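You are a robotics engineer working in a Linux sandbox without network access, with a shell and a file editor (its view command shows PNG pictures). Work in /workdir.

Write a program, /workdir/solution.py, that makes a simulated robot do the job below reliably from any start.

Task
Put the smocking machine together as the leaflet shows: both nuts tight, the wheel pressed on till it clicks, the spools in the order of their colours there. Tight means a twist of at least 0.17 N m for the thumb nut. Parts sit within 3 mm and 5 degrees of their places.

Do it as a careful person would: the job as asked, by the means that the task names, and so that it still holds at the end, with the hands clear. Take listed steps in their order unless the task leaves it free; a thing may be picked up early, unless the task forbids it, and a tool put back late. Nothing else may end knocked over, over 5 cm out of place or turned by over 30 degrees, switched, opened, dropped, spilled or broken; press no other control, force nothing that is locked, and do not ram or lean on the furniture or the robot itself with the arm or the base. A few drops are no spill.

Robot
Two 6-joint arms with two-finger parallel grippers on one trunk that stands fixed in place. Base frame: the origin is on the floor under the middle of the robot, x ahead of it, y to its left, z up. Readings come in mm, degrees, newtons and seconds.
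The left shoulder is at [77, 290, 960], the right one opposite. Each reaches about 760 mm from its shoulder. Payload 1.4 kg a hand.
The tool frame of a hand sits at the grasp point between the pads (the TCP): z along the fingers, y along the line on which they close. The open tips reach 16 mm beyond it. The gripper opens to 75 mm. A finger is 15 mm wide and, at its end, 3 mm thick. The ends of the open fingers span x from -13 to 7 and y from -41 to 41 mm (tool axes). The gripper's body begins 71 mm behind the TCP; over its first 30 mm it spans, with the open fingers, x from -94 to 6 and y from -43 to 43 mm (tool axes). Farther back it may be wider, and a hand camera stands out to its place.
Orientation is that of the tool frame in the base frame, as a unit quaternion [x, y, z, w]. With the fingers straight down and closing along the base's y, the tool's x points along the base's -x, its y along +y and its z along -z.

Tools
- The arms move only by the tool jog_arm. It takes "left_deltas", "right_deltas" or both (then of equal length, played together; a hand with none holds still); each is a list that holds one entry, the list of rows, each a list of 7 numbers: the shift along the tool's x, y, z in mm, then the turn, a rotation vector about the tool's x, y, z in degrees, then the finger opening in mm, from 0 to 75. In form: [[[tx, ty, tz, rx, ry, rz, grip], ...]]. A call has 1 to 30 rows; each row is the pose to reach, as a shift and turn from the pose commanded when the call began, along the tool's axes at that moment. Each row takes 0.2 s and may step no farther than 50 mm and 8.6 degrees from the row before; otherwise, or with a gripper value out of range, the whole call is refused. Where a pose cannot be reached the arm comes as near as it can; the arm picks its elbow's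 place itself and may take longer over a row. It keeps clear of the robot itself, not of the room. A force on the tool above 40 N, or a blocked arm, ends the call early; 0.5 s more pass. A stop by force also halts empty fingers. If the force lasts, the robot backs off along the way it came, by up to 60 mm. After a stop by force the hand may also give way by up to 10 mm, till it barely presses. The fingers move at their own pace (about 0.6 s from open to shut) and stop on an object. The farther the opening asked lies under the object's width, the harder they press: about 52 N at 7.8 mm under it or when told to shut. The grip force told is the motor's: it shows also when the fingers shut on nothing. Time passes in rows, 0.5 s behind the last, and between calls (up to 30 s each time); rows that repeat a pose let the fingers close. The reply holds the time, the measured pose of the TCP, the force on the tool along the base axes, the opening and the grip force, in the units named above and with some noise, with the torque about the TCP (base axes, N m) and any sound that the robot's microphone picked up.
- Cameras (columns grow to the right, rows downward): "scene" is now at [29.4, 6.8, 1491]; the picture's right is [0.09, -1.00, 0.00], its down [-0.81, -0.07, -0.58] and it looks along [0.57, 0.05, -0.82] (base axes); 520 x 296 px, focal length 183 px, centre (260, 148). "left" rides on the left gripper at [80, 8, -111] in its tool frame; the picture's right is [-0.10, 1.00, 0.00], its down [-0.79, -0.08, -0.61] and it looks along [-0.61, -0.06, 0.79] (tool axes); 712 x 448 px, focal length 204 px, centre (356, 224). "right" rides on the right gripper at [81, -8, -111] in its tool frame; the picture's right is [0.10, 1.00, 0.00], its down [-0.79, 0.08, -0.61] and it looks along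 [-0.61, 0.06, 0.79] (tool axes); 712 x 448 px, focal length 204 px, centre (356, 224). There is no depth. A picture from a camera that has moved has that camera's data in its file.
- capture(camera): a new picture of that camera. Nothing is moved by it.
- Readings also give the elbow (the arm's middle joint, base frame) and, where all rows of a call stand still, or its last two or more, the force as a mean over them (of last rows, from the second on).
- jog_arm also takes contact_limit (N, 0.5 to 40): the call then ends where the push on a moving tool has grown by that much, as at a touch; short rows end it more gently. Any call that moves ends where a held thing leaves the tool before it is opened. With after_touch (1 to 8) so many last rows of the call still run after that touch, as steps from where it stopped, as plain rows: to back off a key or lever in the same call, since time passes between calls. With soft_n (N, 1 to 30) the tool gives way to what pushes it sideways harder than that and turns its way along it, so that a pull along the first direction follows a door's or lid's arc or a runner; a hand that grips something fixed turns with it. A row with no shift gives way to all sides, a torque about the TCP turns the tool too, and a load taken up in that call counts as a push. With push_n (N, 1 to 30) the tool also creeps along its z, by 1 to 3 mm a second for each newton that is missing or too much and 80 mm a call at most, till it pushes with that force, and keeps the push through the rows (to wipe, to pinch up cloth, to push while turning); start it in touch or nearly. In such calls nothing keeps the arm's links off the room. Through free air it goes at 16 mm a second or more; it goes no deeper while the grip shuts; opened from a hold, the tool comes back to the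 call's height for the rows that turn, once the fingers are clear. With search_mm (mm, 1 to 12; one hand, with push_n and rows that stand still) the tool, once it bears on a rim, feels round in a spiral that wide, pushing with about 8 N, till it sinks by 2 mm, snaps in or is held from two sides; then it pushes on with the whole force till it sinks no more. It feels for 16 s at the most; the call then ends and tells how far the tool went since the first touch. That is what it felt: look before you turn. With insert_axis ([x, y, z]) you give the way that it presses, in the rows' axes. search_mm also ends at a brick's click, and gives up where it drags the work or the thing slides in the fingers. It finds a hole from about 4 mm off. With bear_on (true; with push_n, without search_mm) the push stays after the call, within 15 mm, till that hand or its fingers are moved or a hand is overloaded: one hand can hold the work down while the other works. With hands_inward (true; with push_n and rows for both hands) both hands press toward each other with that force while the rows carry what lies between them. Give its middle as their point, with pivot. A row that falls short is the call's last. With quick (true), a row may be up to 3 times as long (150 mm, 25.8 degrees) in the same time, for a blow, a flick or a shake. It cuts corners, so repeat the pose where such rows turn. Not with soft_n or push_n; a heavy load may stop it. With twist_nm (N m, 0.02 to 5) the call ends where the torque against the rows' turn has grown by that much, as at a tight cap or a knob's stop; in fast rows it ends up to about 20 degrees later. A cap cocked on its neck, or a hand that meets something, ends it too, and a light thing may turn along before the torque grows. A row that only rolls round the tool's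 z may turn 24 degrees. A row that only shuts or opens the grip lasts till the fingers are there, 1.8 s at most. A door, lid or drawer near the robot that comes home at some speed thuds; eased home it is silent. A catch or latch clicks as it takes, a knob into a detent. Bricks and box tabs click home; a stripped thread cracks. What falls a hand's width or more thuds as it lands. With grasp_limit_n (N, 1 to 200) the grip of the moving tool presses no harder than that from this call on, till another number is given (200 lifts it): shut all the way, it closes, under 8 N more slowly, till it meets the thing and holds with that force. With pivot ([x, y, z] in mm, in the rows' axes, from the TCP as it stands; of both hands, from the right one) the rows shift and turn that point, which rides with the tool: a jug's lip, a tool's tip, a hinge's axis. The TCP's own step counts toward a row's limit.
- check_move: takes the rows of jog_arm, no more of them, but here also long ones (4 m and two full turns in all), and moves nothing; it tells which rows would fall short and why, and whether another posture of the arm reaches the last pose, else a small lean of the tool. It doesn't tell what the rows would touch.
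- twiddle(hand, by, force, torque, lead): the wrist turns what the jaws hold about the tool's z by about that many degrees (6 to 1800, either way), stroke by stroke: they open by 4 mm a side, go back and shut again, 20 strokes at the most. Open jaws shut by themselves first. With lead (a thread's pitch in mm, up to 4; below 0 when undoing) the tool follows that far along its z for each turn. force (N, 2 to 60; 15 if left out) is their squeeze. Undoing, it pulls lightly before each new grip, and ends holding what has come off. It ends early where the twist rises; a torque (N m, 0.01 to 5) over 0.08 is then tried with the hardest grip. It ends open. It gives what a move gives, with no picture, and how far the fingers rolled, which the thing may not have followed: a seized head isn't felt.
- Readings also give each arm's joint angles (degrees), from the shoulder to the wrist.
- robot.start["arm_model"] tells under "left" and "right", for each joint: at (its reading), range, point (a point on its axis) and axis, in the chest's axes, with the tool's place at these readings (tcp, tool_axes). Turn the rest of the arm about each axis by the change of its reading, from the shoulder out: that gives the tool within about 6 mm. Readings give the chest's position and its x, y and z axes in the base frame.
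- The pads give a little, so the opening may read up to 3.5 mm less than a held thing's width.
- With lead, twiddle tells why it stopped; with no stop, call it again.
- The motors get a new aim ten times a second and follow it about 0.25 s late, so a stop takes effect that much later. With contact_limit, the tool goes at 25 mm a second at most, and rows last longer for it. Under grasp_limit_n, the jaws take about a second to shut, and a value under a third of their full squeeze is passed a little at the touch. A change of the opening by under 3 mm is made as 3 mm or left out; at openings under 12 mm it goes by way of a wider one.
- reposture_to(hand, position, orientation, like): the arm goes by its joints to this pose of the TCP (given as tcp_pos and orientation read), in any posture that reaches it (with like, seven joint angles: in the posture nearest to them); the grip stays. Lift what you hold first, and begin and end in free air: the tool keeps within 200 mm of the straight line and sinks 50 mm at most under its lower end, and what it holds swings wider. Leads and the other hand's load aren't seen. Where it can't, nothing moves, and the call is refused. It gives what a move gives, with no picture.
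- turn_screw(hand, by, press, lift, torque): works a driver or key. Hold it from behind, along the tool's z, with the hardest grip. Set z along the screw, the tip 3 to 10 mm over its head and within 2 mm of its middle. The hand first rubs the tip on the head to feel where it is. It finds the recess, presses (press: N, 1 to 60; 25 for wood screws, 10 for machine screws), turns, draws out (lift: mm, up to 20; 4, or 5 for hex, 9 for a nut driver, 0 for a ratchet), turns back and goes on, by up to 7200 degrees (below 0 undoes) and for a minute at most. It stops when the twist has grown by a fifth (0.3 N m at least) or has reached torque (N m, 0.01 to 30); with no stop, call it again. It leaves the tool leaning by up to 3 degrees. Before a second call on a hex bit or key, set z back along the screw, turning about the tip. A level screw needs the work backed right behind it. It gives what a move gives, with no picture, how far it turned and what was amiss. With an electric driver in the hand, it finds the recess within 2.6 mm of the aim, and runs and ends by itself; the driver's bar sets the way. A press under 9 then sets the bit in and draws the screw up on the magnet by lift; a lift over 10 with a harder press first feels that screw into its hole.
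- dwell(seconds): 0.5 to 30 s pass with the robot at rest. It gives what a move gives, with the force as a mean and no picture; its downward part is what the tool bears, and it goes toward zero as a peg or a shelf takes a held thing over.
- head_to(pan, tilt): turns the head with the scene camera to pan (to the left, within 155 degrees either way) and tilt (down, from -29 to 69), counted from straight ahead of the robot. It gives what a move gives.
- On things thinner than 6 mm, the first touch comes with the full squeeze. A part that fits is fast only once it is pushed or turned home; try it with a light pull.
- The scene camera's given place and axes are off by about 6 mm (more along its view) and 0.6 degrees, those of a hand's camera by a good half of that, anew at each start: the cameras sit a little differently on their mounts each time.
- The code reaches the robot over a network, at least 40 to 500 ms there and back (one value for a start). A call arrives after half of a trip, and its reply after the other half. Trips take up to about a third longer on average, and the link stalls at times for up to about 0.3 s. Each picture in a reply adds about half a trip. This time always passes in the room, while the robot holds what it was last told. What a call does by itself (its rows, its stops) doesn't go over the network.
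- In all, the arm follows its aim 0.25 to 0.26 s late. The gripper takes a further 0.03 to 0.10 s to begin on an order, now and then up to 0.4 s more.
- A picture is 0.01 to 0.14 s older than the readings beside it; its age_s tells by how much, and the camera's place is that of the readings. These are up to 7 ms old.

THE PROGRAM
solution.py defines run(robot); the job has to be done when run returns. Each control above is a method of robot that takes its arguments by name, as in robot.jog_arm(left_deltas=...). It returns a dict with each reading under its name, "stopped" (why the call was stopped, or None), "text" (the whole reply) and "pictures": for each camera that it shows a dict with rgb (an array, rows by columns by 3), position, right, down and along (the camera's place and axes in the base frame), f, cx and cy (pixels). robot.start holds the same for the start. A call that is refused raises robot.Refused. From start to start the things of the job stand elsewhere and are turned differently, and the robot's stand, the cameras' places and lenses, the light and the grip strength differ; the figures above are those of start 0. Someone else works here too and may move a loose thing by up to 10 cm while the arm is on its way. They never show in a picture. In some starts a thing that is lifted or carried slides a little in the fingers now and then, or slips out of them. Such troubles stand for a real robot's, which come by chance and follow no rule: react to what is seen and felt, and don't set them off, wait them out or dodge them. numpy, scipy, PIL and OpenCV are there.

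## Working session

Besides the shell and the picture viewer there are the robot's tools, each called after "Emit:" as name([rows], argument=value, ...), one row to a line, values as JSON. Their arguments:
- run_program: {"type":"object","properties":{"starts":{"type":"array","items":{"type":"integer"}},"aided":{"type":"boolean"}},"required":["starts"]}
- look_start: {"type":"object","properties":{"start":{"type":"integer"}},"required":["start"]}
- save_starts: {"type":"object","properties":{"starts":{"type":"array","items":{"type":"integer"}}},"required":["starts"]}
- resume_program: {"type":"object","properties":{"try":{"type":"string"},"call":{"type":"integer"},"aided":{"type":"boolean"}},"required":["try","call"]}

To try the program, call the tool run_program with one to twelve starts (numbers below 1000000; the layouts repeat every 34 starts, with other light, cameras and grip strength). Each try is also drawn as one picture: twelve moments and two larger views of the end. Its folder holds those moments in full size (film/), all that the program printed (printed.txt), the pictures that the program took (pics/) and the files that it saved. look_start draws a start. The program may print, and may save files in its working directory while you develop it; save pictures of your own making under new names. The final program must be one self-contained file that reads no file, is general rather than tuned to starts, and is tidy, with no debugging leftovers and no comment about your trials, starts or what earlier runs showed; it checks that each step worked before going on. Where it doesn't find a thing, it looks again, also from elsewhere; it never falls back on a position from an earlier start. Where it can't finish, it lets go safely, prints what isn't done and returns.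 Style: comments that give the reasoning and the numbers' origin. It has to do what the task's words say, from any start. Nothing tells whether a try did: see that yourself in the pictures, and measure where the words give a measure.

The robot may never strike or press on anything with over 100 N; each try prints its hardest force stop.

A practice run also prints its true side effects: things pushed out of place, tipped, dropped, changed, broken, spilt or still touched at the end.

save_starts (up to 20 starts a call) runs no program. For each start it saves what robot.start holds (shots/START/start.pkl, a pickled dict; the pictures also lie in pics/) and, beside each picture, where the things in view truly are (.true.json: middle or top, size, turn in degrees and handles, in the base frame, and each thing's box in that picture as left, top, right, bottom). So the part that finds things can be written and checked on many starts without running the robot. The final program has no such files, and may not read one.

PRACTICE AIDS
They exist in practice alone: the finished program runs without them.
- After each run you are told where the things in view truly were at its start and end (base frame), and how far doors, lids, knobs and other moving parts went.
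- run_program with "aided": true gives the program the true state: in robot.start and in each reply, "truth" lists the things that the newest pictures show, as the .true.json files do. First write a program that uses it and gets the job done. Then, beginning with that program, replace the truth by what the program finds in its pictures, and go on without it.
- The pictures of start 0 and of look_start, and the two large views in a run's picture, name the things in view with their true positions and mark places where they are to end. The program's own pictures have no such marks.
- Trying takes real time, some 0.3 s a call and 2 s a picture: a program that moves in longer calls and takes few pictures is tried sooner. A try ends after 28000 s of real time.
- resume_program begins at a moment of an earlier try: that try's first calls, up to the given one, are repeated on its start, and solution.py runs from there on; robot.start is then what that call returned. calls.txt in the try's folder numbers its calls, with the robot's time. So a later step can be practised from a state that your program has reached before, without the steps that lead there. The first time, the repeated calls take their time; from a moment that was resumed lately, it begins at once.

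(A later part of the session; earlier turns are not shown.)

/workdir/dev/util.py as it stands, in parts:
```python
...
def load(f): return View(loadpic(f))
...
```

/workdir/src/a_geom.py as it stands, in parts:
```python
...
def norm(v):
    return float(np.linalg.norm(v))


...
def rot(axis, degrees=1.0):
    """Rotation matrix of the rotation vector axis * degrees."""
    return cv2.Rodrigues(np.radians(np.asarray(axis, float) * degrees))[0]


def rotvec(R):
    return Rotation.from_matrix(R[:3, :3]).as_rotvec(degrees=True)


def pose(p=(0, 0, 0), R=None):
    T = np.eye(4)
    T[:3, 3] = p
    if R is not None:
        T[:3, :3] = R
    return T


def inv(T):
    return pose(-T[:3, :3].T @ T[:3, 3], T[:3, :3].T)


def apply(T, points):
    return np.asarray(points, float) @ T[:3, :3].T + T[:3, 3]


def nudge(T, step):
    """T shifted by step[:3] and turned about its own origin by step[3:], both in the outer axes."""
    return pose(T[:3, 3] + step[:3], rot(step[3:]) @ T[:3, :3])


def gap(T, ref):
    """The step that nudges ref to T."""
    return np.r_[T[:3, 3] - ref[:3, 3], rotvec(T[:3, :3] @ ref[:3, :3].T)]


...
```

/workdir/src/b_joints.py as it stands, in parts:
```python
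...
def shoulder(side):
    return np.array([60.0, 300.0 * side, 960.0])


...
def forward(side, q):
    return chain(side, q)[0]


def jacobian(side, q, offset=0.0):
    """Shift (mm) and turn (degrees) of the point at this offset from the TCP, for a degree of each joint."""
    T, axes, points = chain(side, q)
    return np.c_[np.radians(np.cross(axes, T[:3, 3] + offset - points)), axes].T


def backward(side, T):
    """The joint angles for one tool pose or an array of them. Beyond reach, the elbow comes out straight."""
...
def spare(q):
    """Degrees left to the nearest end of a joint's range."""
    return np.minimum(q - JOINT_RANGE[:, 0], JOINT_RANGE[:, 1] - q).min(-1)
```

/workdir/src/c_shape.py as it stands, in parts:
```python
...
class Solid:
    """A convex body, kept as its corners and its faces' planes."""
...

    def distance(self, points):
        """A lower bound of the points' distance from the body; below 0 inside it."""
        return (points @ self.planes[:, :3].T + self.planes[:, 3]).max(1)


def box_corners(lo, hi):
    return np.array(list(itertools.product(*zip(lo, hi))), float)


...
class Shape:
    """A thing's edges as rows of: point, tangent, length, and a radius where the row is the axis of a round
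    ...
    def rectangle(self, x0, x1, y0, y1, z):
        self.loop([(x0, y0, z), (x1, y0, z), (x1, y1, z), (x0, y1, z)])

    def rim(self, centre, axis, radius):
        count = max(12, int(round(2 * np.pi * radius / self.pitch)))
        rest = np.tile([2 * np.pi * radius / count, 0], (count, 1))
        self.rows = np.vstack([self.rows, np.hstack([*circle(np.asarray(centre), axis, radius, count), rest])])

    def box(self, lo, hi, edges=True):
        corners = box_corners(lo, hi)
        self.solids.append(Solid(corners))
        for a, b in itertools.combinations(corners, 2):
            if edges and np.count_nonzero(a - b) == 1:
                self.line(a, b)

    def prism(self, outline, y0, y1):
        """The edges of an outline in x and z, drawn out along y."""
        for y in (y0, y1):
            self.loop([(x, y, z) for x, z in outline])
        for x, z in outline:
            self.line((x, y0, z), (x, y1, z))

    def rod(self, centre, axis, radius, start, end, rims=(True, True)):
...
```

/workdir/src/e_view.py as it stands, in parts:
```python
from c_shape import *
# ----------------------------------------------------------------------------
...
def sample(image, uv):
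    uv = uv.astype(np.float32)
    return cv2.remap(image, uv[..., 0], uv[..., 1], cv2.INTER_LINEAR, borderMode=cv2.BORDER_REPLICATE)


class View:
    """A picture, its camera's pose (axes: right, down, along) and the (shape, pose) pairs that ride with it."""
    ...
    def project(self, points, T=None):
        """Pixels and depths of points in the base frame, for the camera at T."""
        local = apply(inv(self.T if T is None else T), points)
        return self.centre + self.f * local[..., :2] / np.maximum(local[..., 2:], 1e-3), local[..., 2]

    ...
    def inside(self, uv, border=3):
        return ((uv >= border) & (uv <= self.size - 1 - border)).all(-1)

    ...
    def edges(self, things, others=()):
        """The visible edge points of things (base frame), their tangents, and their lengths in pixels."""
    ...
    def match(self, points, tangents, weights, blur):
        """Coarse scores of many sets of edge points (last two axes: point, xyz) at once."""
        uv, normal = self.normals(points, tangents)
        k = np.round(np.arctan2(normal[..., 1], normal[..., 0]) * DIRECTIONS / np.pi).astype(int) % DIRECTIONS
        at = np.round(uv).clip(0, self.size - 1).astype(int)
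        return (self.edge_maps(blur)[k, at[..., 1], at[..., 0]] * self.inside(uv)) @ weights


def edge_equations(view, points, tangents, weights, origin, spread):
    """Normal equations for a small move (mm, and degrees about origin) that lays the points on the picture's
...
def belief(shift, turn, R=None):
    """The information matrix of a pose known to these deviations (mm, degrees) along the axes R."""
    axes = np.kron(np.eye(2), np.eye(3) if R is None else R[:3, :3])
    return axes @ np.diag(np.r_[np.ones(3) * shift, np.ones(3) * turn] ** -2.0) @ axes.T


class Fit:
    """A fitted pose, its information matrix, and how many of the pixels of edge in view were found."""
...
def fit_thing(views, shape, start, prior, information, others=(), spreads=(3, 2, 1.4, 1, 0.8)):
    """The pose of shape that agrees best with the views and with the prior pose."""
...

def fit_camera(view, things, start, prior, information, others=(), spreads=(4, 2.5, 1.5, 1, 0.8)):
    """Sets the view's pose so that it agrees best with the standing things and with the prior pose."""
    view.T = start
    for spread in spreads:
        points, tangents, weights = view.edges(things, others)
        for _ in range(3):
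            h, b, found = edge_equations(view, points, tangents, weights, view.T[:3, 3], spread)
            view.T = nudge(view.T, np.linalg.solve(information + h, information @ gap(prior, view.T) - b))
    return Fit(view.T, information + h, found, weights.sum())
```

```bash
cd /workdir; cat > src/d_parts.py <<'EOF'
from c_shape import *
# ----------------------------------------------------------------------------
# The kit, as measured in close pictures. All places are in the board's frame: its origin is under the middle of
# the machine's base, x runs away from the robot, y to the left, and z is the height over the floor
# ----------------------------------------------------------------------------

TABLE, MAT, BASE = 740.0, 749.1, 765.0  # heights of the three surfaces
BOARD = np.array([[-190.0, -400.0], [130.0, 400.0]])
SLOT_X, SLOT_Y = 25.0, 85.0  # middles of the base's two slots
PIN_X, PIN_Y, PIN_TOP = -47.0, (80.0, 40.0, 0.0, -40.0, -80.0), 787.0  # the spools' pins, from the left
CHEEK_FOOT = 753.0  # height of a seated cheek's bottom
CHEEK_HEIGHT, CHEEK_SLOT, STUD_X, STUD_TOP = 67.0, 28.0, 16.5, 84.5  # in the cheek's own frame
JOURNAL, SHOULDER = 6.0, 99.0  # a roller's bearing radius, and where the drive roller steps down for the wheel
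LYING = rot(X, 90)  # lays a round part's axis (its z) along -y


def board_shape():
    s = Shape(2.5)
    s.box((*BOARD[0], TABLE), (*BOARD[1], MAT), edges=False)
    s.rectangle(-185.1, 124.9, -395.1, 395.1, MAT)
    s.box((-70, -100, MAT), (70, 100, BASE))
    s.box((10, 180, MAT), (90, 320, 760.9))  # the cheeks' rack
    s.box((-155, -340, MAT), (-95.2, -300, 758.9))  # the wheel's stand
    for side in (1, -1):
        s.rectangle(SLOT_X - 25.5, SLOT_X + 25.5, side * SLOT_Y - 6.4, side * SLOT_Y + 6.4, BASE)
        s.box((-13.5, side * 83 - 255, MAT), (83.5, side * 83 - 245, 767))  # the rollers' cradle
    s.pitch = 1.0
    for y in PIN_Y:
        s.rod((PIN_X, y, 0), Z, 2.4, BASE, PIN_TOP, (False, True))
        s.rod((-130, 200 + 1.25 * y, 0), Z, 1.9, MAT, 761.2, (False, True))  # pegs for spare spools
    return s


def cheek_shape():
    s, top, low = Shape(), CHEEK_HEIGHT - 0.2, CHEEK_SLOT - 0.2
    s.prism([(-24.8, 0), (24.8, 0), (24.8, top), (6.4, top), (6.4, low), (-6.4, low), (-6.4, top), (-24.8, top)], -5.9, 5.9)
    for x0, x1, z in ((-24.8, -6.4, top), (6.4, 24.8, top), (-24.8, 24.8, low)):
        s.box((x0, -5.9, 0), (x1, 5.9, z), edges=False)
    s.rod((STUD_X, 0, 0), Z, 2.9, top, STUD_TOP)
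    s.rod((-STUD_X, 0, 0), Z, 2.65, top, 74.7)
    return s


def roller_shape(drive):
    s = Shape(1.5)
    s.rod(0 * Z, Z, 12.65, -73, 73)
    s.rod(0 * Z, Z, 5.9, -94, -73, (True, False))
    s.rod(0 * Z, Z, 5.9, 73, SHOULDER if drive else 94, (False, True))
    if drive:
        s.rod(0 * Z, Z, 3.8, SHOULDER, 112.3, (False, True))
    return s


def block_shape():
    s = Shape(0.7)
    s.box((-10.9, 7, -7), (10.9, 9.4, 7))
    s.box((-10.9, -9.4, -7), (10.9, -7, 7))
    s.box((-5.8, -7, -7), (5.8, 7, 7))
    return s


def strap_shape():
    s = Shape(0.7)
    s.box((-24.85, -7.2, -4.35), (24.85, 7.2, 4.35))
    for x, z in itertools.product((STUD_X, -STUD_X), (4.35, -4.35)):
        s.rim((x, 0, z), Z, 3.5)
    return s


def nut_shape():
    s = Shape(0.7)
    s.rod(0 * Z, Z, 12.3, -1.8, 6.7)
    s.rod(0 * Z, Z, 6.0, -6.7, -1.8, (True, False))
    for z in (6.7, -6.7):
        s.rim(z * Z, Z, 3.5)
    return s


def wheel_shape():
    s = Shape()
    s.rod(0 * Z, Z, 21.9, -6.9, 6.9)
    s.rim(-6.9 * Z, Z, 4.3)
    return s


def spool_shape():
    s = Shape(0.7)
    s.rod(0 * Z, Z, 11.1, -14.3, 14.3, (False, False))
    for z in (15, -15):
        s.rod(0 * Z, Z, 11.8, *sorted((z, z * 14.3 / 15)))
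        s.rim(z * Z, Z, 3.5)
    return s


class Kind:
    """A sort of part. grips: (closing axis, point between the pads, width, how far the tips may reach below that
    point); alike: the turns that leave it looking the same; weight in N; squeeze: the grip force in N."""

    def __init__(self, name, shape, grips, flips=(), round_part=False, weight=0.2, squeeze=30.0):
        self.name, self.shape, self.round, self.weight, self.squeeze = name, shape, round_part, weight, squeeze
        self.flips = [np.eye(3)] + [rot(axis, 180) for axis in flips]
        spins = [rot(Z, a) for a in range(0, 360, 10)] if round_part else [np.eye(3)]
        self.alike = np.array([pose(R=flip @ spin) for flip in self.flips for spin in spins])
        self.grips = [(spin @ axis, np.array(point, float), width, depths)
                      for axis, point, width, depths in grips for spin in spins[:18]]
        self.corners = shape.corners()
        self.cloud = shape.cloud(3.0)


CHEEK = Kind("cheek", cheek_shape(), [(Y, (-13, 0, 54), 12.0, (12,))], weight=0.8, squeeze=50)
DRIVE_ROLLER = Kind("drive roller", roller_shape(True), [(X, (0, 0, 0), 25.3, (10, 7, 4))], (), True, 3.0, 50)
TOP_ROLLER = Kind("top roller", roller_shape(False), [(X, (0, 0, 0), 25.3, (10, 7, 4))], (X,), True, 3.0, 50)
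BLOCK = Kind("bearing block", block_shape(), [(Y, (0, 0, 0), 19.0, (1,))], (X, Y, Z))
STRAP = Kind("top strap", strap_shape(), [(Y, (-5, 0, 0), 14.5, (2.4,)), (Y, (5, 0, 0), 14.5, (2.4,))], (X, Y, Z), squeeze=50)
NUT = Kind("thumb nut", nut_shape(), [(X, (0, 0, 2.5), 24.6, (6,))], (), True)
WHEEL = Kind("hand wheel", wheel_shape(), [(X, (0, 0, 0), 44.0, (8, 5))], (), True, 0.3, 50)
SPOOL = Kind("spool", spool_shape(), [(X, (0, 0, 0), 23.0, (4, 0))], (X,), True)


class Thing:
    """One part and where it is believed to be. A landmark is known well enough to locate a camera by."""

    def __init__(self, kind, T):
        self.kind, self.T = kind, T
        self.landmark = self.held = self.fitted = False
        self.colour = None

    @property
    def body(self):
        return self.kind.shape, self.T


class Relief:
    """The height of whatever stands on the table, on a grid of 1 mm. The hands come from above, so a pose that
    clears this can also be reached straight down."""

    LOW, SIZE = np.array([-620.0, -850.0]), np.array([980, 1800])

    def __init__(self, bodies, under=None):
        self.heights = np.full(self.SIZE, TABLE, np.float32) if under is None else under.heights.copy()
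        self.widened = {}
        for shape, T in bodies:
            for solid in shape.solids:
                cells = self.cells(apply(T, solid.corners))
                (i0, j0), (i1, j1) = cells.min(0), cells.max(0) + 1
                x, y = np.ogrid[i0:i1, j0:j1]
                top, bottom = np.inf, -np.inf
                for *normal, offset in solid.planes @ inv(T):
                    level = -(normal[0] * (x + self.LOW[0]) + normal[1] * (y + self.LOW[1]) + offset)
                    if normal[2] > -1e-5:
                        top = np.minimum(top, level / max(normal[2], 1e-5))
                    else:
                        bottom = np.maximum(bottom, level / normal[2])
                patch = self.heights[i0:i1, j0:j1]
                patch[:] = np.where(top >= bottom, np.maximum(patch, top), patch)

    def cells(self, points):
        return np.round(points[..., :2] - self.LOW).astype(int).clip(0, self.SIZE - 1)

    def clearance(self, points, margin):
        """How far the lowest of the points is above everything within `margin` mm of it."""
        if margin not in self.widened:
            disc = cv2.getStructuringElement(cv2.MORPH_ELLIPSE, (2 * margin + 1,) * 2)
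            self.widened[margin] = cv2.dilate(self.heights, disc)
        cells = self.cells(points)
        return (points[..., 2] - self.widened[margin][cells[..., 0], cells[..., 1]]).min(-1)


class World:
    """The board, the parts, and where the robot stands (site: its base frame in the board's)."""

    def __init__(self, site):
        self.site = site
        self.board = (board_shape(), np.eye(4))
        self.things = []
        keep_out = Shape()
        keep_out.box((-100, -420, TABLE), (125, 420, 900), edges=False)  # the beam that carries the arms
        self.walls = [(keep_out, site)]
        self.ground = Relief([self.board] + self.walls)

    def landmarks(self):
        return [self.board] + [t.body for t in self.things if t.landmark and not t.held]

    def standing(self, but=None):
        return [t.body for t in self.things if not t.held and t is not but]

    def relief(self, but=None):
        return Relief(self.standing(but), self.ground)
EOF
python - <<'EOF'
s=open('/workdir/src/c_shape.py').read()
s=s.replace('''    def distance(self, points):
        """A lower bound of the points' distance from the body; below 0 inside it."""
        return (points @ self.planes[:, :3].T + self.planes[:, 3]).max(1)
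''','''    def cloud(self, pitch):
        """Points all over the surface, about `pitch` apart."""
        points = []
        for a, b, c in self.corners[ConvexHull(self.corners).simplices]:
            count = int(2 * max(norm(b - a), norm(c - a), norm(c - b)) / pitch) + 1
            u, v = np.array(np.triu_indices(count + 1))[..., None] / count
            points.append(a + v * (b - a) + u * (c - b))
        points = np.vstack([self.corners] + points)
        return points[np.unique(np.floor(points / pitch), axis=0, return_index=True)[1]]
''')
s+='''
    def cloud(self, pitch):
        return np.vstack([s.cloud(pitch) for s in self.solids])
'''
open('/workdir/src/c_shape.py','w').write(s)
s=open('/workdir/src/e_view.py').read()
s=s.replace('from c_shape import *','from d_parts import *')
s=s[:s.index('def fit_camera')]+'''def fit_camera(sights, start, prior, information, others=(), spreads=(4, 2.5, 1.5, 1, 0.8)):
    """The camera pose that agrees best with the prior pose and with sights: (view, things in it) from one place."""
    T = start
    for spread in spreads:
        for view, _ in sights:
            view.T = T
        seen = [(view, *view.edges(things, others)) for view, things in sights]
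        for _ in range(3):
            H, g, found = information.copy(), information @ gap(prior, T), 0.0
            for view, points, tangents, weights in seen:
                view.T = T
                h, b, f = edge_equations(view, points, tangents, weights, T[:3, 3], spread)
                H, g, found = H + h, g - b, found + f
            T = nudge(T, np.linalg.solve(H, g))
    return Fit(T, H, found, sum(s[3].sum() for s in seen))


def distinct(scores, places, apart, count):
    """Indices of the best scores whose places are at least `apart` from each other."""
    scores, chosen = np.array(scores, float), []
    while len(chosen) < count and np.isfinite(scores.max()):
        chosen.append(int(scores.argmax()))
        scores[np.linalg.norm(places - places[chosen[-1]], axis=1) < apart] = -np.inf
    return chosen


def locate_camera(view, things, prior, information, others=()):
    """Like fit_camera, for a prior of any width: turning the camera makes up for most of any error of its pose,
    so turns are tried first, out to three deviations."""
    view.T = prior
    points, tangents, weights = view.edges(things, others)
    if len(points) == 0:
        return Fit(prior, information, 0.0, 0.0)
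    eye = prior[:3, 3]
    variance = np.diag(np.linalg.inv(information))
    doubt = np.sqrt(variance[3:].max() + variance[:3].max() * np.degrees(1 / np.median(np.linalg.norm(points - eye, axis=1))) ** 2)
    if doubt < 0.6:
        return fit_camera([(view, things)], prior, prior, information, others, (3, 2, 1.4, 1, 0.8))
    steps = np.arange(-12, 13.0)
    turns = np.array([w for w in itertools.product(steps, repeat=3) if norm(w) <= min(3 * doubt, 12)])
    some = slice(None, None, len(points) // 300 + 1)
    batches = np.array_split(Rotation.from_rotvec(turns, degrees=True).as_matrix(), len(turns) // 200 + 1)
    scores = np.concatenate([view.match((points[some] - eye) @ R + eye, tangents[some] @ R, weights[some], 3) for R in batches])
    fits = [fit_camera([(view, things)], nudge(prior, np.r_[0, 0, 0, turns[k]]), prior, information, others, (7, 5, 3, 2, 1.4, 1, 0.8))
            for k in distinct(scores, turns, 2.5, 4)]
    return max(fits, key=lambda fit: fit.found)
'''
open('/workdir/src/e_view.py','w').write(s)
EOF
cat > src/f_hand.py <<'EOF'
from e_view import *
from b_joints import *
# ----------------------------------------------------------------------------
# The hand's own shape, in the tool frame, as one hand's camera shows the other hand
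# ----------------------------------------------------------------------------

FULL_OPENING = 75.0
TIP, TIP_FRONT, TIP_REAR = 16.0, 7.5, -4.0
# A finger is a wedge. For each level z: its front and rear edge (x), and its inner and outer face (y, from the pad).
FINGER = [(TIP, TIP_FRONT, TIP_REAR, 0, 2.5), (-14, 8, -35, 0.5, 7), (-36, 8.5, -62, 2, 16), (-52, 9, -90, 2.5, 22),
          (-70, 9, -90, 2.5, 22)]
# The two outlines of a finger that its own camera sees against the table.
FINGER_OUTLINES = [[(7.78, 1.89, 14.13), (8.03, 6.86, -14.26), (8.35, 12.25, -28), (8.67, 21.7, -51.6)],
                   [(-2.83, -0.12, 15), (-17.12, -0.04, 0), (-34.77, 1.15, -20)], [(-2.83, 0.3, 16.13), (-2.83, 1.5, 16.13)]]


def finger_solids(opening, sides=(1, -1), fatter=0.0):
    return [Solid([(x, side * (opening / 2 + y), z + fatter) for z, front, rear, inner, outer in levels
                   for x in (front + fatter, rear - fatter) for y in (inner - fatter, outer + fatter)])
            for side in sides for levels in zip(FINGER, FINGER[1:])]


def body_solids():
    return [Solid(box_corners((-94, -50, -85), (8, 50, -60))), Solid(box_corners((-76, -32, -200), (-12, 32, -85)))]


def hand_screen(opening):
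    """What the hand hides from its camera, with a rim for the picture's blur."""
    shape = Shape()
    shape.solids = finger_solids(opening, fatter=0.7) + body_solids()
    return shape


def finger_outlines(opening):
    shape = Shape()
    for side, outline in itertools.product((1, -1), FINGER_OUTLINES):
        corners = (np.array(outline) + Y * opening / 2) * [1, side, 1]
        for a, b in zip(corners, corners[1:]):
            shape.line(a, b)
    return shape


class HandCloud:
    """Points on the hand for clearance checks: dense on the fingertips, which work within a millimetre or two
    of other things, and sparse on the rest, which keeps well away."""

    def __init__(self):
        tip, *root = finger_solids(0, (1,))
        self.tip, self.root = tip.cloud(2.0), np.vstack([s.cloud(6.0) for s in root])
        housing = apply(pose((80, 0, -110), rot(Y, -37.5)), box_corners((-23, -32, -26), (23, 32, 2)))
        strut = box_corners((-12, -16, -130), (75, 16, -118))
        self.rest = np.vstack([s.cloud(9.0) for s in body_solids() + [Solid(housing), Solid(strut)]])

    def points(self, opening):
        tip, root = (np.vstack([p + Y * opening / 2, (p + Y * opening / 2) * [1, -1, 1]]) for p in (self.tip, self.root))
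        return tip, root, self.rest

    def clearance(self, relief, T, opening):
        """Spare height of the hand at T; 0 is the least that is worked with."""
        tip, root, rest = (apply(T, p) for p in self.points(opening))
        return min(relief.clearance(tip, 1) - 1.2, relief.clearance(root, 3) - 3, relief.clearance(rest, 7) - 6)


HAND_CLOUD = HandCloud()
EOF
cat > src/g_arm.py <<'EOF'
from f_hand import *
# ----------------------------------------------------------------------------
# An arm that learns its own errors from its camera and allows for its joints' softness and friction
# ----------------------------------------------------------------------------

# Measured on the arm, joint by joint: the degrees by which friction holds a joint behind its command, the degrees by
# which the link in turn trails the motor's reading (and their scatter), and the servo's N m for each degree.
FRICTION = np.array([0.07, 0.28, 0.2, 0.5, 0.5, 0.55])
BACKLASH = np.array([0.09, 0.05, 0.02, 0.04, 0.09, 0.06])
BACKLASH_SCATTER = np.array([0.09, 0.06, 0.06, 0.12, 0.12, 0.1])
STIFFNESS = np.array([1.4, 1.4, 1.4, 0.18, 0.18, 0.18])
# How far off the readings may be before any picture: the joints' zeros (degrees), the shoulder's place against the
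# board and the fingers' against the wrist (mm and degrees each). They cover the "some millimetres and 2 to 6 degrees"
# of the robot's description and the error of the scene camera that finds the board.
DOUBT = np.r_[0.5, 1.2, 0.8, 3.5, 1.5, 3.5, 18, 14, 7, 0.5, 1.2, 1.0, 1, 1, 1.5, 0.3, 0.3, 0.3, BACKLASH_SCATTER]
ZEROS, STAND, FINGERS, SLACK = (slice(k, k + 6) for k in range(0, 24, 6))


class Trouble(Exception):
    """A step did not go as it should; the caller looks again and tries anew."""


class Arm:
    def __init__(self, robot, name):
        self.robot, self.name, self.side = robot, name, 1 if name == "left" else -1
        self.site, self.world = np.eye(4), None
        self.error, self.covariance = np.zeros(24), np.diag(DOUBT ** 2)
        self.read(robot.start)
        self.aim, self.opening = self.q.copy(), FULL_OPENING  # what is commanded
        self.mount = inv(forward(self.side, self.q)) @ View(robot.start["pictures"][name]).told
        self.thing = self.grasp = None  # what is held, and its pose in the tool frame
        self.load = 0.0  # N of its weight that the arm bears

    def read(self, reply):
        """Joint readings come in tenths of a degree, which is 0.8 mm at the tool; the tool's reading sharpens them."""
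        q = np.delete(np.array(reply[self.name + "_joint angles"], float), 2)
        told = pose(reply[self.name + "_tcp_pos"], Rotation.from_quat(reply[self.name + "_orientation"]).as_matrix())
        J, W = jacobian(self.side, q), belief(0.1, 0.07)
        self.q = q + np.linalg.solve(J.T @ W @ J + np.eye(6) / 0.04 ** 2, J.T @ W @ gap(told, forward(self.side, q)))
        self.width = reply[self.name + "_gripper_width"]
        self.force = np.array(reply.get(self.name + "_mean force", reply[self.name + "_force"]), float)
        self.moment = np.array(reply[self.name + "_moment"], float)

    # Where the hand truly is

    def frames(self, error):
        at = pose(shoulder(self.side))
        return nudge(self.site @ at, error[STAND]) @ inv(at), nudge(np.eye(4), error[FINGERS])

    def tool(self, q=None, error=None):
        """The tool's true pose in the board's frame at the joint readings q."""
        q, error = self.q if q is None else q, self.error if error is None else error
        stand, fingers = self.frames(error)
        return stand @ forward(self.side, q + error[ZEROS] + error[SLACK]) @ fingers

    def joints(self, T):
        """The joint readings at which the tool truly is at T (one pose or many); NaN beyond reach."""
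        stand, fingers = self.frames(self.error)
        q = backward(self.side, inv(stand) @ T @ inv(fingers))
        return q - self.error[ZEROS] - self.error[SLACK]

    def camera_slopes(self, error):
        camera = self.tool(error=error) @ self.mount
        return camera, np.array([gap(self.tool(error=error + 0.01 * e) @ self.mount, camera) / 0.01 for e in np.eye(24)]).T

    def picture(self):
        view = View(self.robot.capture(camera=self.name)["pictures"][self.name])
        view.riders = [(hand_screen(self.width), inv(self.mount))]
        return view

    def look(self):
        """Takes a picture, locates its camera by the board, and learns from that (an iterated Kalman filter)."""
        view = self.picture()
        prior, J = self.camera_slopes(self.error)
        unmodelled = belief(0.15, 0.04)
        information = np.linalg.inv(J @ self.covariance @ J.T + np.linalg.inv(unmodelled))
        others = [t.body for t in self.world.things if not t.landmark and not t.held]
        if self.thing:
            others.append((self.thing.kind.shape, self.tool() @ self.grasp))
        fit = locate_camera(view, self.world.landmarks(), prior, information, others)
        view.located = fit.share > 0.5 and fit.found > 200
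        if view.located:
            H = fit.information - information
            H -= H @ np.linalg.solve(H + unmodelled, H)
            error, known = self.error, np.linalg.inv(self.covariance)
            for _ in range(2):
                camera, J = self.camera_slopes(error)
                error = error + np.linalg.solve(known + J.T @ H @ J, J.T @ H @ gap(fit.T, camera) + known @ (self.error - error))
            self.error, self.covariance = error, np.linalg.inv(known + J.T @ H @ J)
        view.T = fit.T if view.located else prior
        trace("look", self.name, "%.2f %d" % (fit.share, fit.found), gap(fit.T, prior))  # DEV
        return view

    def find_mount(self):
        """The camera may sit several millimetres off its given place, most along its view. The fingers' outlines at
        three openings tell where it is."""
        sights = []
        for opening in (FULL_OPENING, 50.0, 25.0):
            self.set_fingers(opening)
            view = self.picture()
            view.riders = []
            sights.append((view, [(finger_outlines(self.width), np.eye(4))]))
        information = belief((2.5, 2.5, 6), 0.35, self.mount)
        starts = [self.mount @ pose(shift) for shift in itertools.product((-3, 3), (0,), (-9, 0, 9))]
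        fit = max((fit_camera(sights, T, self.mount, information, spreads=(6, 4, 2.5, 1.5, 1, 0.8)) for T in starts), key=lambda f: f.found)
        trace("mount", self.name, "%.2f" % fit.share, gap(fit.T, self.mount))  # DEV
        if fit.share < 0.6:
            raise Trouble("the %s camera does not show its fingers clearly" % self.name)
        self.mount = fit.T

    # Moving

    def give(self, q, force, torque=0 * Z, at=0 * Z):
        """How far the command must lie beyond the joints q for the tool to exert this force (N) and torque (N m),
        at the offset `at` from the TCP."""
        return jacobian(self.side, q, at).T @ np.r_[np.degrees(force) / 1000, torque] / STIFFNESS

    def send(self, aims, openings=None, **options):
        """One call that commands these joint angles row by row. Returns the reply; a stop or shortfall is Trouble."""
        back = inv(forward(self.side, self.aim))
        openings = np.broadcast_to(self.opening if openings is None else openings, len(aims))
        steps = [back @ forward(self.side, aim) for aim in aims]
        rows = [np.r_[T[:3, 3], rotvec(T), opening].tolist() for T, opening in zip(steps, openings)]
        before = self.q
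        reply = self.robot.jog_arm(**{self.name + "_deltas": [rows]}, **options)
        self.read(reply)
        self.aim, self.opening = np.array(aims[-1]), float(openings[-1])
        # What was learnt of the backlash fades as the joints move, into its mean for the way they went.
        kept = np.r_[np.ones(18), 0.9 * np.exp(-np.abs(self.q - before) / 0.5)]
        self.error = self.error * kept
        self.error[SLACK] -= (1 - kept[SLACK]) * BACKLASH * np.clip((self.q - before) / 0.2, -1, 1)
        self.covariance = self.covariance * np.outer(kept, kept) + np.diag((1 - kept ** 2) * DOUBT ** 2)
        why = reply["stopped"] or next((str(v) for k, v in reply.items() if k.startswith(self.name + " hand out of reach")), None)
        if why:
            self.aim = self.q + self.give(self.q, Z * self.load)
            raise Trouble("the %s arm stopped: %s" % (self.name, why))
        return reply

    def commands(self, path):
        """Commands that make the joints follow the path: each leads its joint by its friction and by the load's sag.
        Also returns how far each joint goes on its last way."""
        held, lead = self.q.copy(), self.aim - self.q - self.give(self.q, Z * self.load)
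        aims, run = [], np.zeros(6)
        for q in path:
            moving = (np.abs(q - held) > 0.03) | ((q - held) * run > 0)
            step = np.where(moving, q - held, 0)
            run = np.where(step * run < 0, step, run + step)
            lead = np.where(moving, FRICTION * np.sign(step), lead)
            held = held + step
            aims.append(held + lead + self.give(held, Z * self.load))
        return np.array(aims), run

    def follow(self, path, pace=40.0, opening=None):
        """Goes through free air along a path of joint readings, easing in and out, at `pace` mm a row at most."""
        path = np.vstack([self.q, path])
        poses = [forward(self.side, q) for q in path]
        steps = np.array([gap(b, a) for a, b in zip(poses, poses[1:])])
        length = np.maximum(np.linalg.norm(steps[:, :3], axis=1), np.linalg.norm(steps[:, 3:], axis=1) * 40 / 6) / pace
        length = np.r_[0, np.cumsum(length + 1e-6)]
        ends = np.linspace(0, length[-1], int(length[-1] / 17) + 2)
        for start, end in zip(ends, ends[1:]):
            count = int(1.5 * (end - start)) + 3
            t = np.arange(1, count + 1) / count
            along = start + (end - start) * t * t * (3 - 2 * t)
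            leg = np.array([np.interp(along, length, joint) for joint in path.T]).T
            before = self.q
            aims, run = self.commands(leg)
            self.send(aims, opening)
            # The robot keeps the command to itself, but a joint that has just run on trails it by its friction.
            sag = self.give(self.q, Z * self.load)
            ran = (np.abs(run) > 0.3) & (np.abs(self.q - before) > 0.15)
            lead = np.clip(self.aim - sag - self.q, -1.5 * FRICTION, 1.5 * FRICTION)
            self.aim = self.q + sag + np.where(ran, FRICTION * np.sign(run), lead)

    def line(self, T):
        """Joint readings along the straight way from here to the pose T."""
        start = self.tool()
        step = gap(T, start)
        count = int(max(norm(step[:3]) / 4, norm(step[3:]) / 2)) + 1
        path = self.joints(np.array([nudge(start, step * k / count) for k in range(1, count + 1)]))
        if spare(path).min() < min(0, spare(self.q)) - 1:
            raise Trouble("the %s arm does not reach there" % self.name)
        return path

    def slide(self, T, pace=8.0, opening=None):
        self.follow(self.line(T), pace, opening)

    def set_fingers(self, opening, **options):
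        self.send([self.aim] * 3, opening, **options)
EOF
cat >> src/a_geom.py <<'EOF'


def trace(*words):  # DEV
    print(*[np.array2string(w, precision=2, suppress_small=True, max_line_width=200) if isinstance(w, np.ndarray) else w for w in words])  # DEV
EOF
cat > src/h_board.py <<'EOF'
from g_arm import *
# ----------------------------------------------------------------------------
# Finding the board
# ----------------------------------------------------------------------------


def find_board(view):
    """The board's pose in the robot's base frame from a scene picture, or None. Its green base is the greenest
    patch of that size at table height in front of the robot; the board's edges then give the exact place."""
    x, y = np.meshgrid(np.arange(200, 850, 4.0), np.arange(-600, 600, 4.0), indexing="ij")
    uv = view.project(np.stack([x, y, np.full_like(x, BASE)], -1))[0]
    green = np.clip(-sample(view.tone, uv)[..., 1], 0, 0.3) * view.inside(uv)
    inner, outer = cv2.blur(green, (50, 35)), cv2.blur(green, (70, 55))
    best = np.unravel_index((1.5 * inner - outer).argmax(), x.shape)
    guess, board = pose((x[best], y[best], 0)), board_shape()
    information = belief((25, 25, 0.1), (0.01, 0.01, 10))
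    fits = [fit_thing([view], board, guess @ pose(R=rot(Z, yaw)), guess, information, spreads=(3, 2, 1.4, 1)) for yaw in (0, -7, 7, -14, 14)]
    fit = max(fits, key=lambda f: f.found)
    trace("board", fit.T[:3, 3], rotvec(fit.T), "%.2f" % fit.share)  # DEV
    return fit.T if fit.share > 0.3 else None
EOF
cat > dev/t21.py <<'EOF'
import sys,pickle,json; sys.path.insert(0,'/workdir/src')
from h_board import *
import time
def truth(s):
    T={}
    for c in ('scene','left','right'):
        for t in json.load(open(f'/workdir/shots/{s%34}/pics/000_{c}.true.json'))['things']: T[(t['name'],tuple(t['centre']))]=t
    return list(T.values())
for s in range(34):
    st=pickle.load(open(f'shots/{s}/start.pkl','rb')); c=[t for t in truth(s) if t['name']=='top roller'][0]['centre']
    print(s,c[0]-70,c[1]+250,end=' '); find_board(View(st['pictures']['scene']))
t=time.time(); w=World(pose((-460,0,0))); print(time.time()-t,[len(p) for p in HAND_CLOUD.points(20)])
EOF
export OMP_NUM_THREADS=1; time python dev/t21.py
```

```text
0 510.0 -100.0 board [512.46 -85.27  -0.03] [0.   0.   0.15] 0.78
1 460.0 0.0 board [448.9    6.92  -0.06] [ 0.   -0.   -0.23] 0.66
2 560.0 0.0 board [554.21   3.62   0.04] [ 0.   -0.    0.09] 0.85
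3 510.0 -50.0 board [511.29 -48.2    0.01] [-0.    0.    0.18] 0.71
4 510.0 -100.0 board [ 508.83 -101.7    -0.07] [0.   0.   0.29] 0.69
5 410.0 0.0 board [417.61  -3.18   0.08] [-0.   -0.    0.14] 0.69
6 460.0 -50.0 board [476.89 -52.97  -0.04] [ 0.   -0.   -0.01] 0.74
7 460.0 -100.0 board [448.6  -98.37   0.03] [-0.    0.   -0.25] 0.80
8 460.0 50.0 board [461.83  50.95   0.01] [-0.    0.    0.04] 0.73
9 460.0 0.0 board [453.21  -4.01  -0.03] [-0.    0.    0.04] 0.73
10 410.0 -50.0 board [402.37 -52.58   0.02] [ 0.   -0.   -0.53] 0.83
11 460.0 0.0 board [433.74   4.25  -0.07] [-0.    0.    0.03] 0.61
12 510.0 -50.0 board [492.71 -60.8   -0.08] [0.   0.   0.67] 0.66
13 460.0 -50.0 board [462.99 -50.41   0.03] [-0.    0.    0.54] 0.66
14 510.0 -50.0 board [513.78 -52.07   0.03] [ 0.   -0.   -0.16] 0.64
15 510.0 -50.0 board [508.11 -43.47  -0.05] [ 0.    0.   -0.07] 0.79
16 410.0 0.0 board [401.44  -1.61  -0.08] [0.   0.   0.45] 0.69
17 410.0 50.0 board [412.62  56.04   0.1 ] [-0.   -0.    0.31] 0.70
18 460.0 -100.0 board [ 464.   -112.97    0.02] [-0.    0.   -0.34] 0.76
19 460.0 -150.0 board [ 463.41 -151.98    0.04] [-0.  -0.  -0.4] 0.75
20 560.0 0.0 board [562.96   8.59   0.03] [ 0.   -0.    0.62] 0.85
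21 560.0 -150.0 board [ 547.58 -148.27   -0.  ] [-0.   -0.    0.55] 0.65
22 460.0 0.0 board [464.26 -10.59   0.09] [-0.   -0.    0.54] 0.71
23 560.0 0.0 board [566.87  -2.5    0.08] [-0.   -0.    0.11] 0.64
24 510.0 50.0 board [515.35  53.91   0.05] [ 0.   -0.    0.22] 0.52
25 560.0 0.0 board [549.33  -5.58  -0.06] [0.   0.   0.08] 0.73
26 410.0 0.0 board [410.5    1.37   0.1 ] [-0.   -0.    0.71] 0.74
27 510.0 -50.0 board [508.57 -37.63   0.  ] [0.   0.   0.58] 0.75
28 510.0 -100.0 board [ 503.1  -100.75    0.  ] [-0.    0.   -0.05] 0.78
29 410.0 -50.0 board [398.31 -42.73  -0.07] [0.   0.   0.31] 0.78
30 460.0 0.0 board [460.     1.41  -0.06] [0.   0.   0.05] 0.68
31 410.0 -50.0 board [411.7  -54.4   -0.07] [0.   0.   0.15] 0.72
32 560.0 0.0 board [563.05  -2.68   0.02] [ 0.    0.   -0.44] 0.77
33 460.0 -150.0 board [ 463.58 -147.1    -0.  ] [-0.    0.    0.54] 0.74
0.02110123634338379 [1108, 1028, 1110]
real	0m6.433s
user	0m6.334s
sys	0m0.052s
```

```bash
cd /workdir && ls -la . src dev && wc -l src/*.py && cat src/a_geom.py src/b_joints.py
```

```text
.:
total 56
drwxr-xr-x  9 agent agent 4096 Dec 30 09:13 .
drwxr-xr-x 22 root  root  4096 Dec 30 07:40 ..
drwxr-xr-x  2 agent agent 4096 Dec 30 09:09 __pycache__
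drwxr-xr-x  2 agent agent 4096 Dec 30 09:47 dev
-rw-r--r--  1 agent agent 3523 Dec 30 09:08 explib.py
-rw-r--r--  1 agent agent 2207 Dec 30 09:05 kin.py
drwxr-xr-x  2 agent agent 4096 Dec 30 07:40 pics
drwxr-xr-x  8 agent agent 4096 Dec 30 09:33 runs
drwxr-xr-x 36 agent agent 4096 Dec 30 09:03 shots
-rw-r--r--  1 agent agent 1428 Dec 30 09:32 solution.py
drwxr-xr-x  2 agent agent 4096 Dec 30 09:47 src
drwxr-xr-x  3 agent agent 4096 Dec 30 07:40 start0
-rw-r--r--  1 agent agent  576 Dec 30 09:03 tab.py
-rw-r--r--  1 agent agent  744 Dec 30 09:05 v.py

dev:
total 112
drwxr-xr-x 2 agent agent 4096 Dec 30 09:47 .
drwxr-xr-x 9 agent agent 4096 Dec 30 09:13 ..
-rw-r--r-- 1 agent agent 3332 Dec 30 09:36 P.pkl
-rw-r--r-- 1 agent agent 2888 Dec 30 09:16 ba.py
-rw-r--r-- 1 agent agent 4536 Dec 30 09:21 models.py
-rw-r--r-- 1 agent agent  302 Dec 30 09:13 t1.py
-rw-r--r-- 1 agent agent  740 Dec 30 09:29 t10.py
-rw-r--r-- 1 agent agent 3204 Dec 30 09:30 t11.py
-rw-r--r-- 1 agent agent 1610 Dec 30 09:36 t12.py
-rw-r--r-- 1 agent agent  681 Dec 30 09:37 t13.py
-rw-r--r-- 1 agent agent 1043 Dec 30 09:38 t14.py
-rw-r--r-- 1 agent agent  752 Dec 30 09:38 t15.py
-rw-r--r-- 1 agent agent 3730 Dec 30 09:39 t16.py
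-rw-r--r-- 1 agent agent  229 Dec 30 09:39 t17.py
-rw-r--r-- 1 agent agent  973 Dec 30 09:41 t18.py
-rw-r--r-- 1 agent agent  644 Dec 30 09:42 t19.py
-rw-r--r-- 1 agent agent  655 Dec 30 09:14 t2.py
-rw-r--r-- 1 agent agent  780 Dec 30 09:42 t20.py
-rw-r--r-- 1 agent agent  634 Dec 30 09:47 t21.py
-rw-r--r-- 1 agent agent  816 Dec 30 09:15 t3.py
-rw-r--r-- 1 agent agent  673 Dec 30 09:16 t4.py
-rw-r--r-- 1 agent agent  627 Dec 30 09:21 t5.py
-rw-r--r-- 1 agent agent  739 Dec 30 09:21 t6.py
-rw-r--r-- 1 agent agent  584 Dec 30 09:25 t7.py
-rw-r--r-- 1 agent agent  741 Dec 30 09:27 t8.py
-rw-r--r-- 1 agent agent 1418 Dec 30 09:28 t9.py
-rw-r--r-- 1 agent agent 3508 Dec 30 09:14 util.py

src:
total 64
drwxr-xr-x 2 agent agent  4096 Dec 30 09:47 .
drwxr-xr-x 9 agent agent  4096 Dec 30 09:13 ..
-rw-r--r-- 1 agent agent  2285 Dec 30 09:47 a_geom.py
-rw-r--r-- 1 agent agent  2984 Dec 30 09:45 b_joints.py
-rw-r--r-- 1 agent agent  5525 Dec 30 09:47 c_shape.py
-rw-r--r-- 1 agent agent  8101 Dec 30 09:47 d_parts.py
-rw-r--r-- 1 agent agent 11388 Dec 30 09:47 e_view.py
-rw-r--r-- 1 agent agent  3051 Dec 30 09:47 f_hand.py
-rw-r--r-- 1 agent agent 10816 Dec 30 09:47 g_arm.py
-rw-r--r-- 1 agent agent  1250 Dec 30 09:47 h_board.py
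   89 src/a_geom.py
   61 src/b_joints.py
  123 src/c_shape.py
  188 src/d_parts.py
  210 src/e_view.py
   64 src/f_hand.py
  189 src/g_arm.py
   20 src/h_board.py
  944 total
import itertools

import cv2
import numpy as np
from scipy.spatial import ConvexHull
from scipy.spatial.transform import Rotation

# ----------------------------------------------------------------------------
# Poses: 4 x 4 matrices, millimetres and degrees
# ----------------------------------------------------------------------------

X, Y, Z = np.eye(3)


def unit(v):
    v = np.asarray(v, float)
    return v / np.maximum(np.linalg.norm(v, axis=-1, keepdims=True), 1e-12)


def norm(v):
    return float(np.linalg.norm(v))


def wrap(angle, period=360.0):
    return (angle + period / 2) % period - period / 2


def rot(axis, degrees=1.0):
    """Rotation matrix of the rotation vector axis * degrees."""
    return cv2.Rodrigues(np.radians(np.asarray(axis, float) * degrees))[0]


def rotvec(R):
    return Rotation.from_matrix(R[:3, :3]).as_rotvec(degrees=True)


def pose(p=(0, 0, 0), R=None):
    T = np.eye(4)
    T[:3, 3] = p
    if R is not None:
        T[:3, :3] = R
    return T


def inv(T):
    return pose(-T[:3, :3].T @ T[:3, 3], T[:3, :3].T)


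def apply(T, points):
    return np.asarray(points, float) @ T[:3, :3].T + T[:3, 3]


def nudge(T, step):
    """T shifted by step[:3] and turned about its own origin by step[3:], both in the outer axes."""
    return pose(T[:3, 3] + step[:3], rot(step[3:]) @ T[:3, :3])


def gap(T, ref):
    """The step that nudges ref to T."""
    return np.r_[T[:3, 3] - ref[:3, 3], rotvec(T[:3, :3] @ ref[:3, :3].T)]


def shifted(T, by):
    return pose(T[:3, 3] + by, T[:3, :3])


def turned(T, about, R):
    """T turned by R round the point `about`."""
    return pose(about + R @ (T[:3, 3] - about), R @ T[:3, :3])


def heading(v):
    return float(np.degrees(np.arctan2(v[1], v[0])))


def angle_between(a, b):
    return float(np.degrees(np.arccos(np.clip(unit(a) @ unit(b), -1, 1))))


def swing(a, b):
    """The smallest rotation that takes direction a to direction b."""
    axis = np.cross(unit(a), unit(b))
    if norm(axis) < 1e-9:
        axis = np.cross(a, X if abs(unit(a)[0]) < 0.9 else Y)
    return rot(unit(axis), angle_between(a, b))


def trace(*words):  # DEV
    print(*[np.array2string(w, precision=2, suppress_small=True, max_line_width=200) if isinstance(w, np.ndarray) else w for w in words])  # DEV
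from a_geom import *
# ----------------------------------------------------------------------------
# Kinematics. Lengths and ranges are those of the robot's arm model; side is 1 for the left arm, -1 for the right
# ----------------------------------------------------------------------------

DOWN = np.diag([-1.0, 1.0, -1.0])  # the tool's axes with the fingers straight down
UPPER_ARM, FOREARM, WRIST, HAND = np.array([[0, 0, 264], [245, 0, 60], [0, 0, -74], [-44, 0, -166.3]])
SHOULDER_OUT = 20.0
# The elbow is straight at 14 degrees, where the arm loses its stiffness and its way; 22 keeps off that.
JOINT_RANGE = np.array([[-148, 173], [-88, 118], [22, 175], [-88, 88], [2, 178], [-118, 118]], float)


def shoulder(side):
    return np.array([60.0, 300.0 * side, 960.0])


def chain(side, q):
    """The tool's pose at the joint angles q, and each joint's axis and a point on it."""
    a = rot(Z, -side * q[0])
    b = a @ rot(Y, q[1])
    c = b @ rot(Y, q[2] - 90)
    d = c @ rot(Y, q[3] - 90)
    e = d @ rot(X, side * (q[4] - 90))
    f = e @ rot(Z, side * q[5])
    points = np.cumsum([shoulder(side), a @ X * SHOULDER_OUT, b @ UPPER_ARM, c @ FOREARM, d @ WRIST, 0 * X], axis=0)
    axes = np.array([-side * Z, a @ Y, a @ Y, a @ Y, side * d @ X, side * e @ Z])
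    return pose(points[-1] + f @ HAND, f @ DOWN), axes, points


def forward(side, q):
    return chain(side, q)[0]


def jacobian(side, q, offset=0.0):
    """Shift (mm) and turn (degrees) of the point at this offset from the TCP, for a degree of each joint."""
    T, axes, points = chain(side, q)
    return np.c_[np.radians(np.cross(axes, T[:3, 3] + offset - points)), axes].T


def backward(side, T):
    """The joint angles for one tool pose or an array of them. Beyond reach, the elbow comes out straight."""
    f = T[..., :3, :3] @ DOWN
    wrist = T[..., :3, 3] - f @ HAND - shoulder(side)
    pan = np.arctan2(wrist[..., 1], wrist[..., 0])
    cos, sin = np.cos(pan)[..., None], np.sin(pan)[..., None]
    ahead, across = cos * f[..., 0, :] + sin * f[..., 1, :], cos * f[..., 1, :] - sin * f[..., 0, :]
    pitch = np.arctan2(ahead[..., 2], f[..., 2, 2])
    lean, roll = -np.arcsin(np.clip(across[..., 2], -1, 1)), np.arctan2(across[..., 0], across[..., 1])
    out = np.hypot(wrist[..., 0], wrist[..., 1]) - SHOULDER_OUT - WRIST[2] * np.sin(pitch)
    up = wrist[..., 2] - WRIST[2] * np.cos(pitch)
    upper, fore = norm(UPPER_ARM), norm(FOREARM)
    bend = np.arccos(np.clip((out ** 2 + up ** 2 - upper ** 2 - fore ** 2) / (2 * upper * fore), -1, 1))
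    lift = np.arctan2(out, up) - np.arctan2(fore * np.sin(bend), upper + fore * np.cos(bend))
    elbow = bend + np.arctan2(FOREARM[2], FOREARM[0])
    q = [-side * pan, lift, elbow, pitch - lift - elbow + np.pi, np.pi / 2 + side * lean, side * roll]
    return np.degrees(np.stack(q, -1))


def spare(q):
    """Degrees left to the nearest end of a joint's range."""
    return np.minimum(q - JOINT_RANGE[:, 0], JOINT_RANGE[:, 1] - q).min(-1)
```

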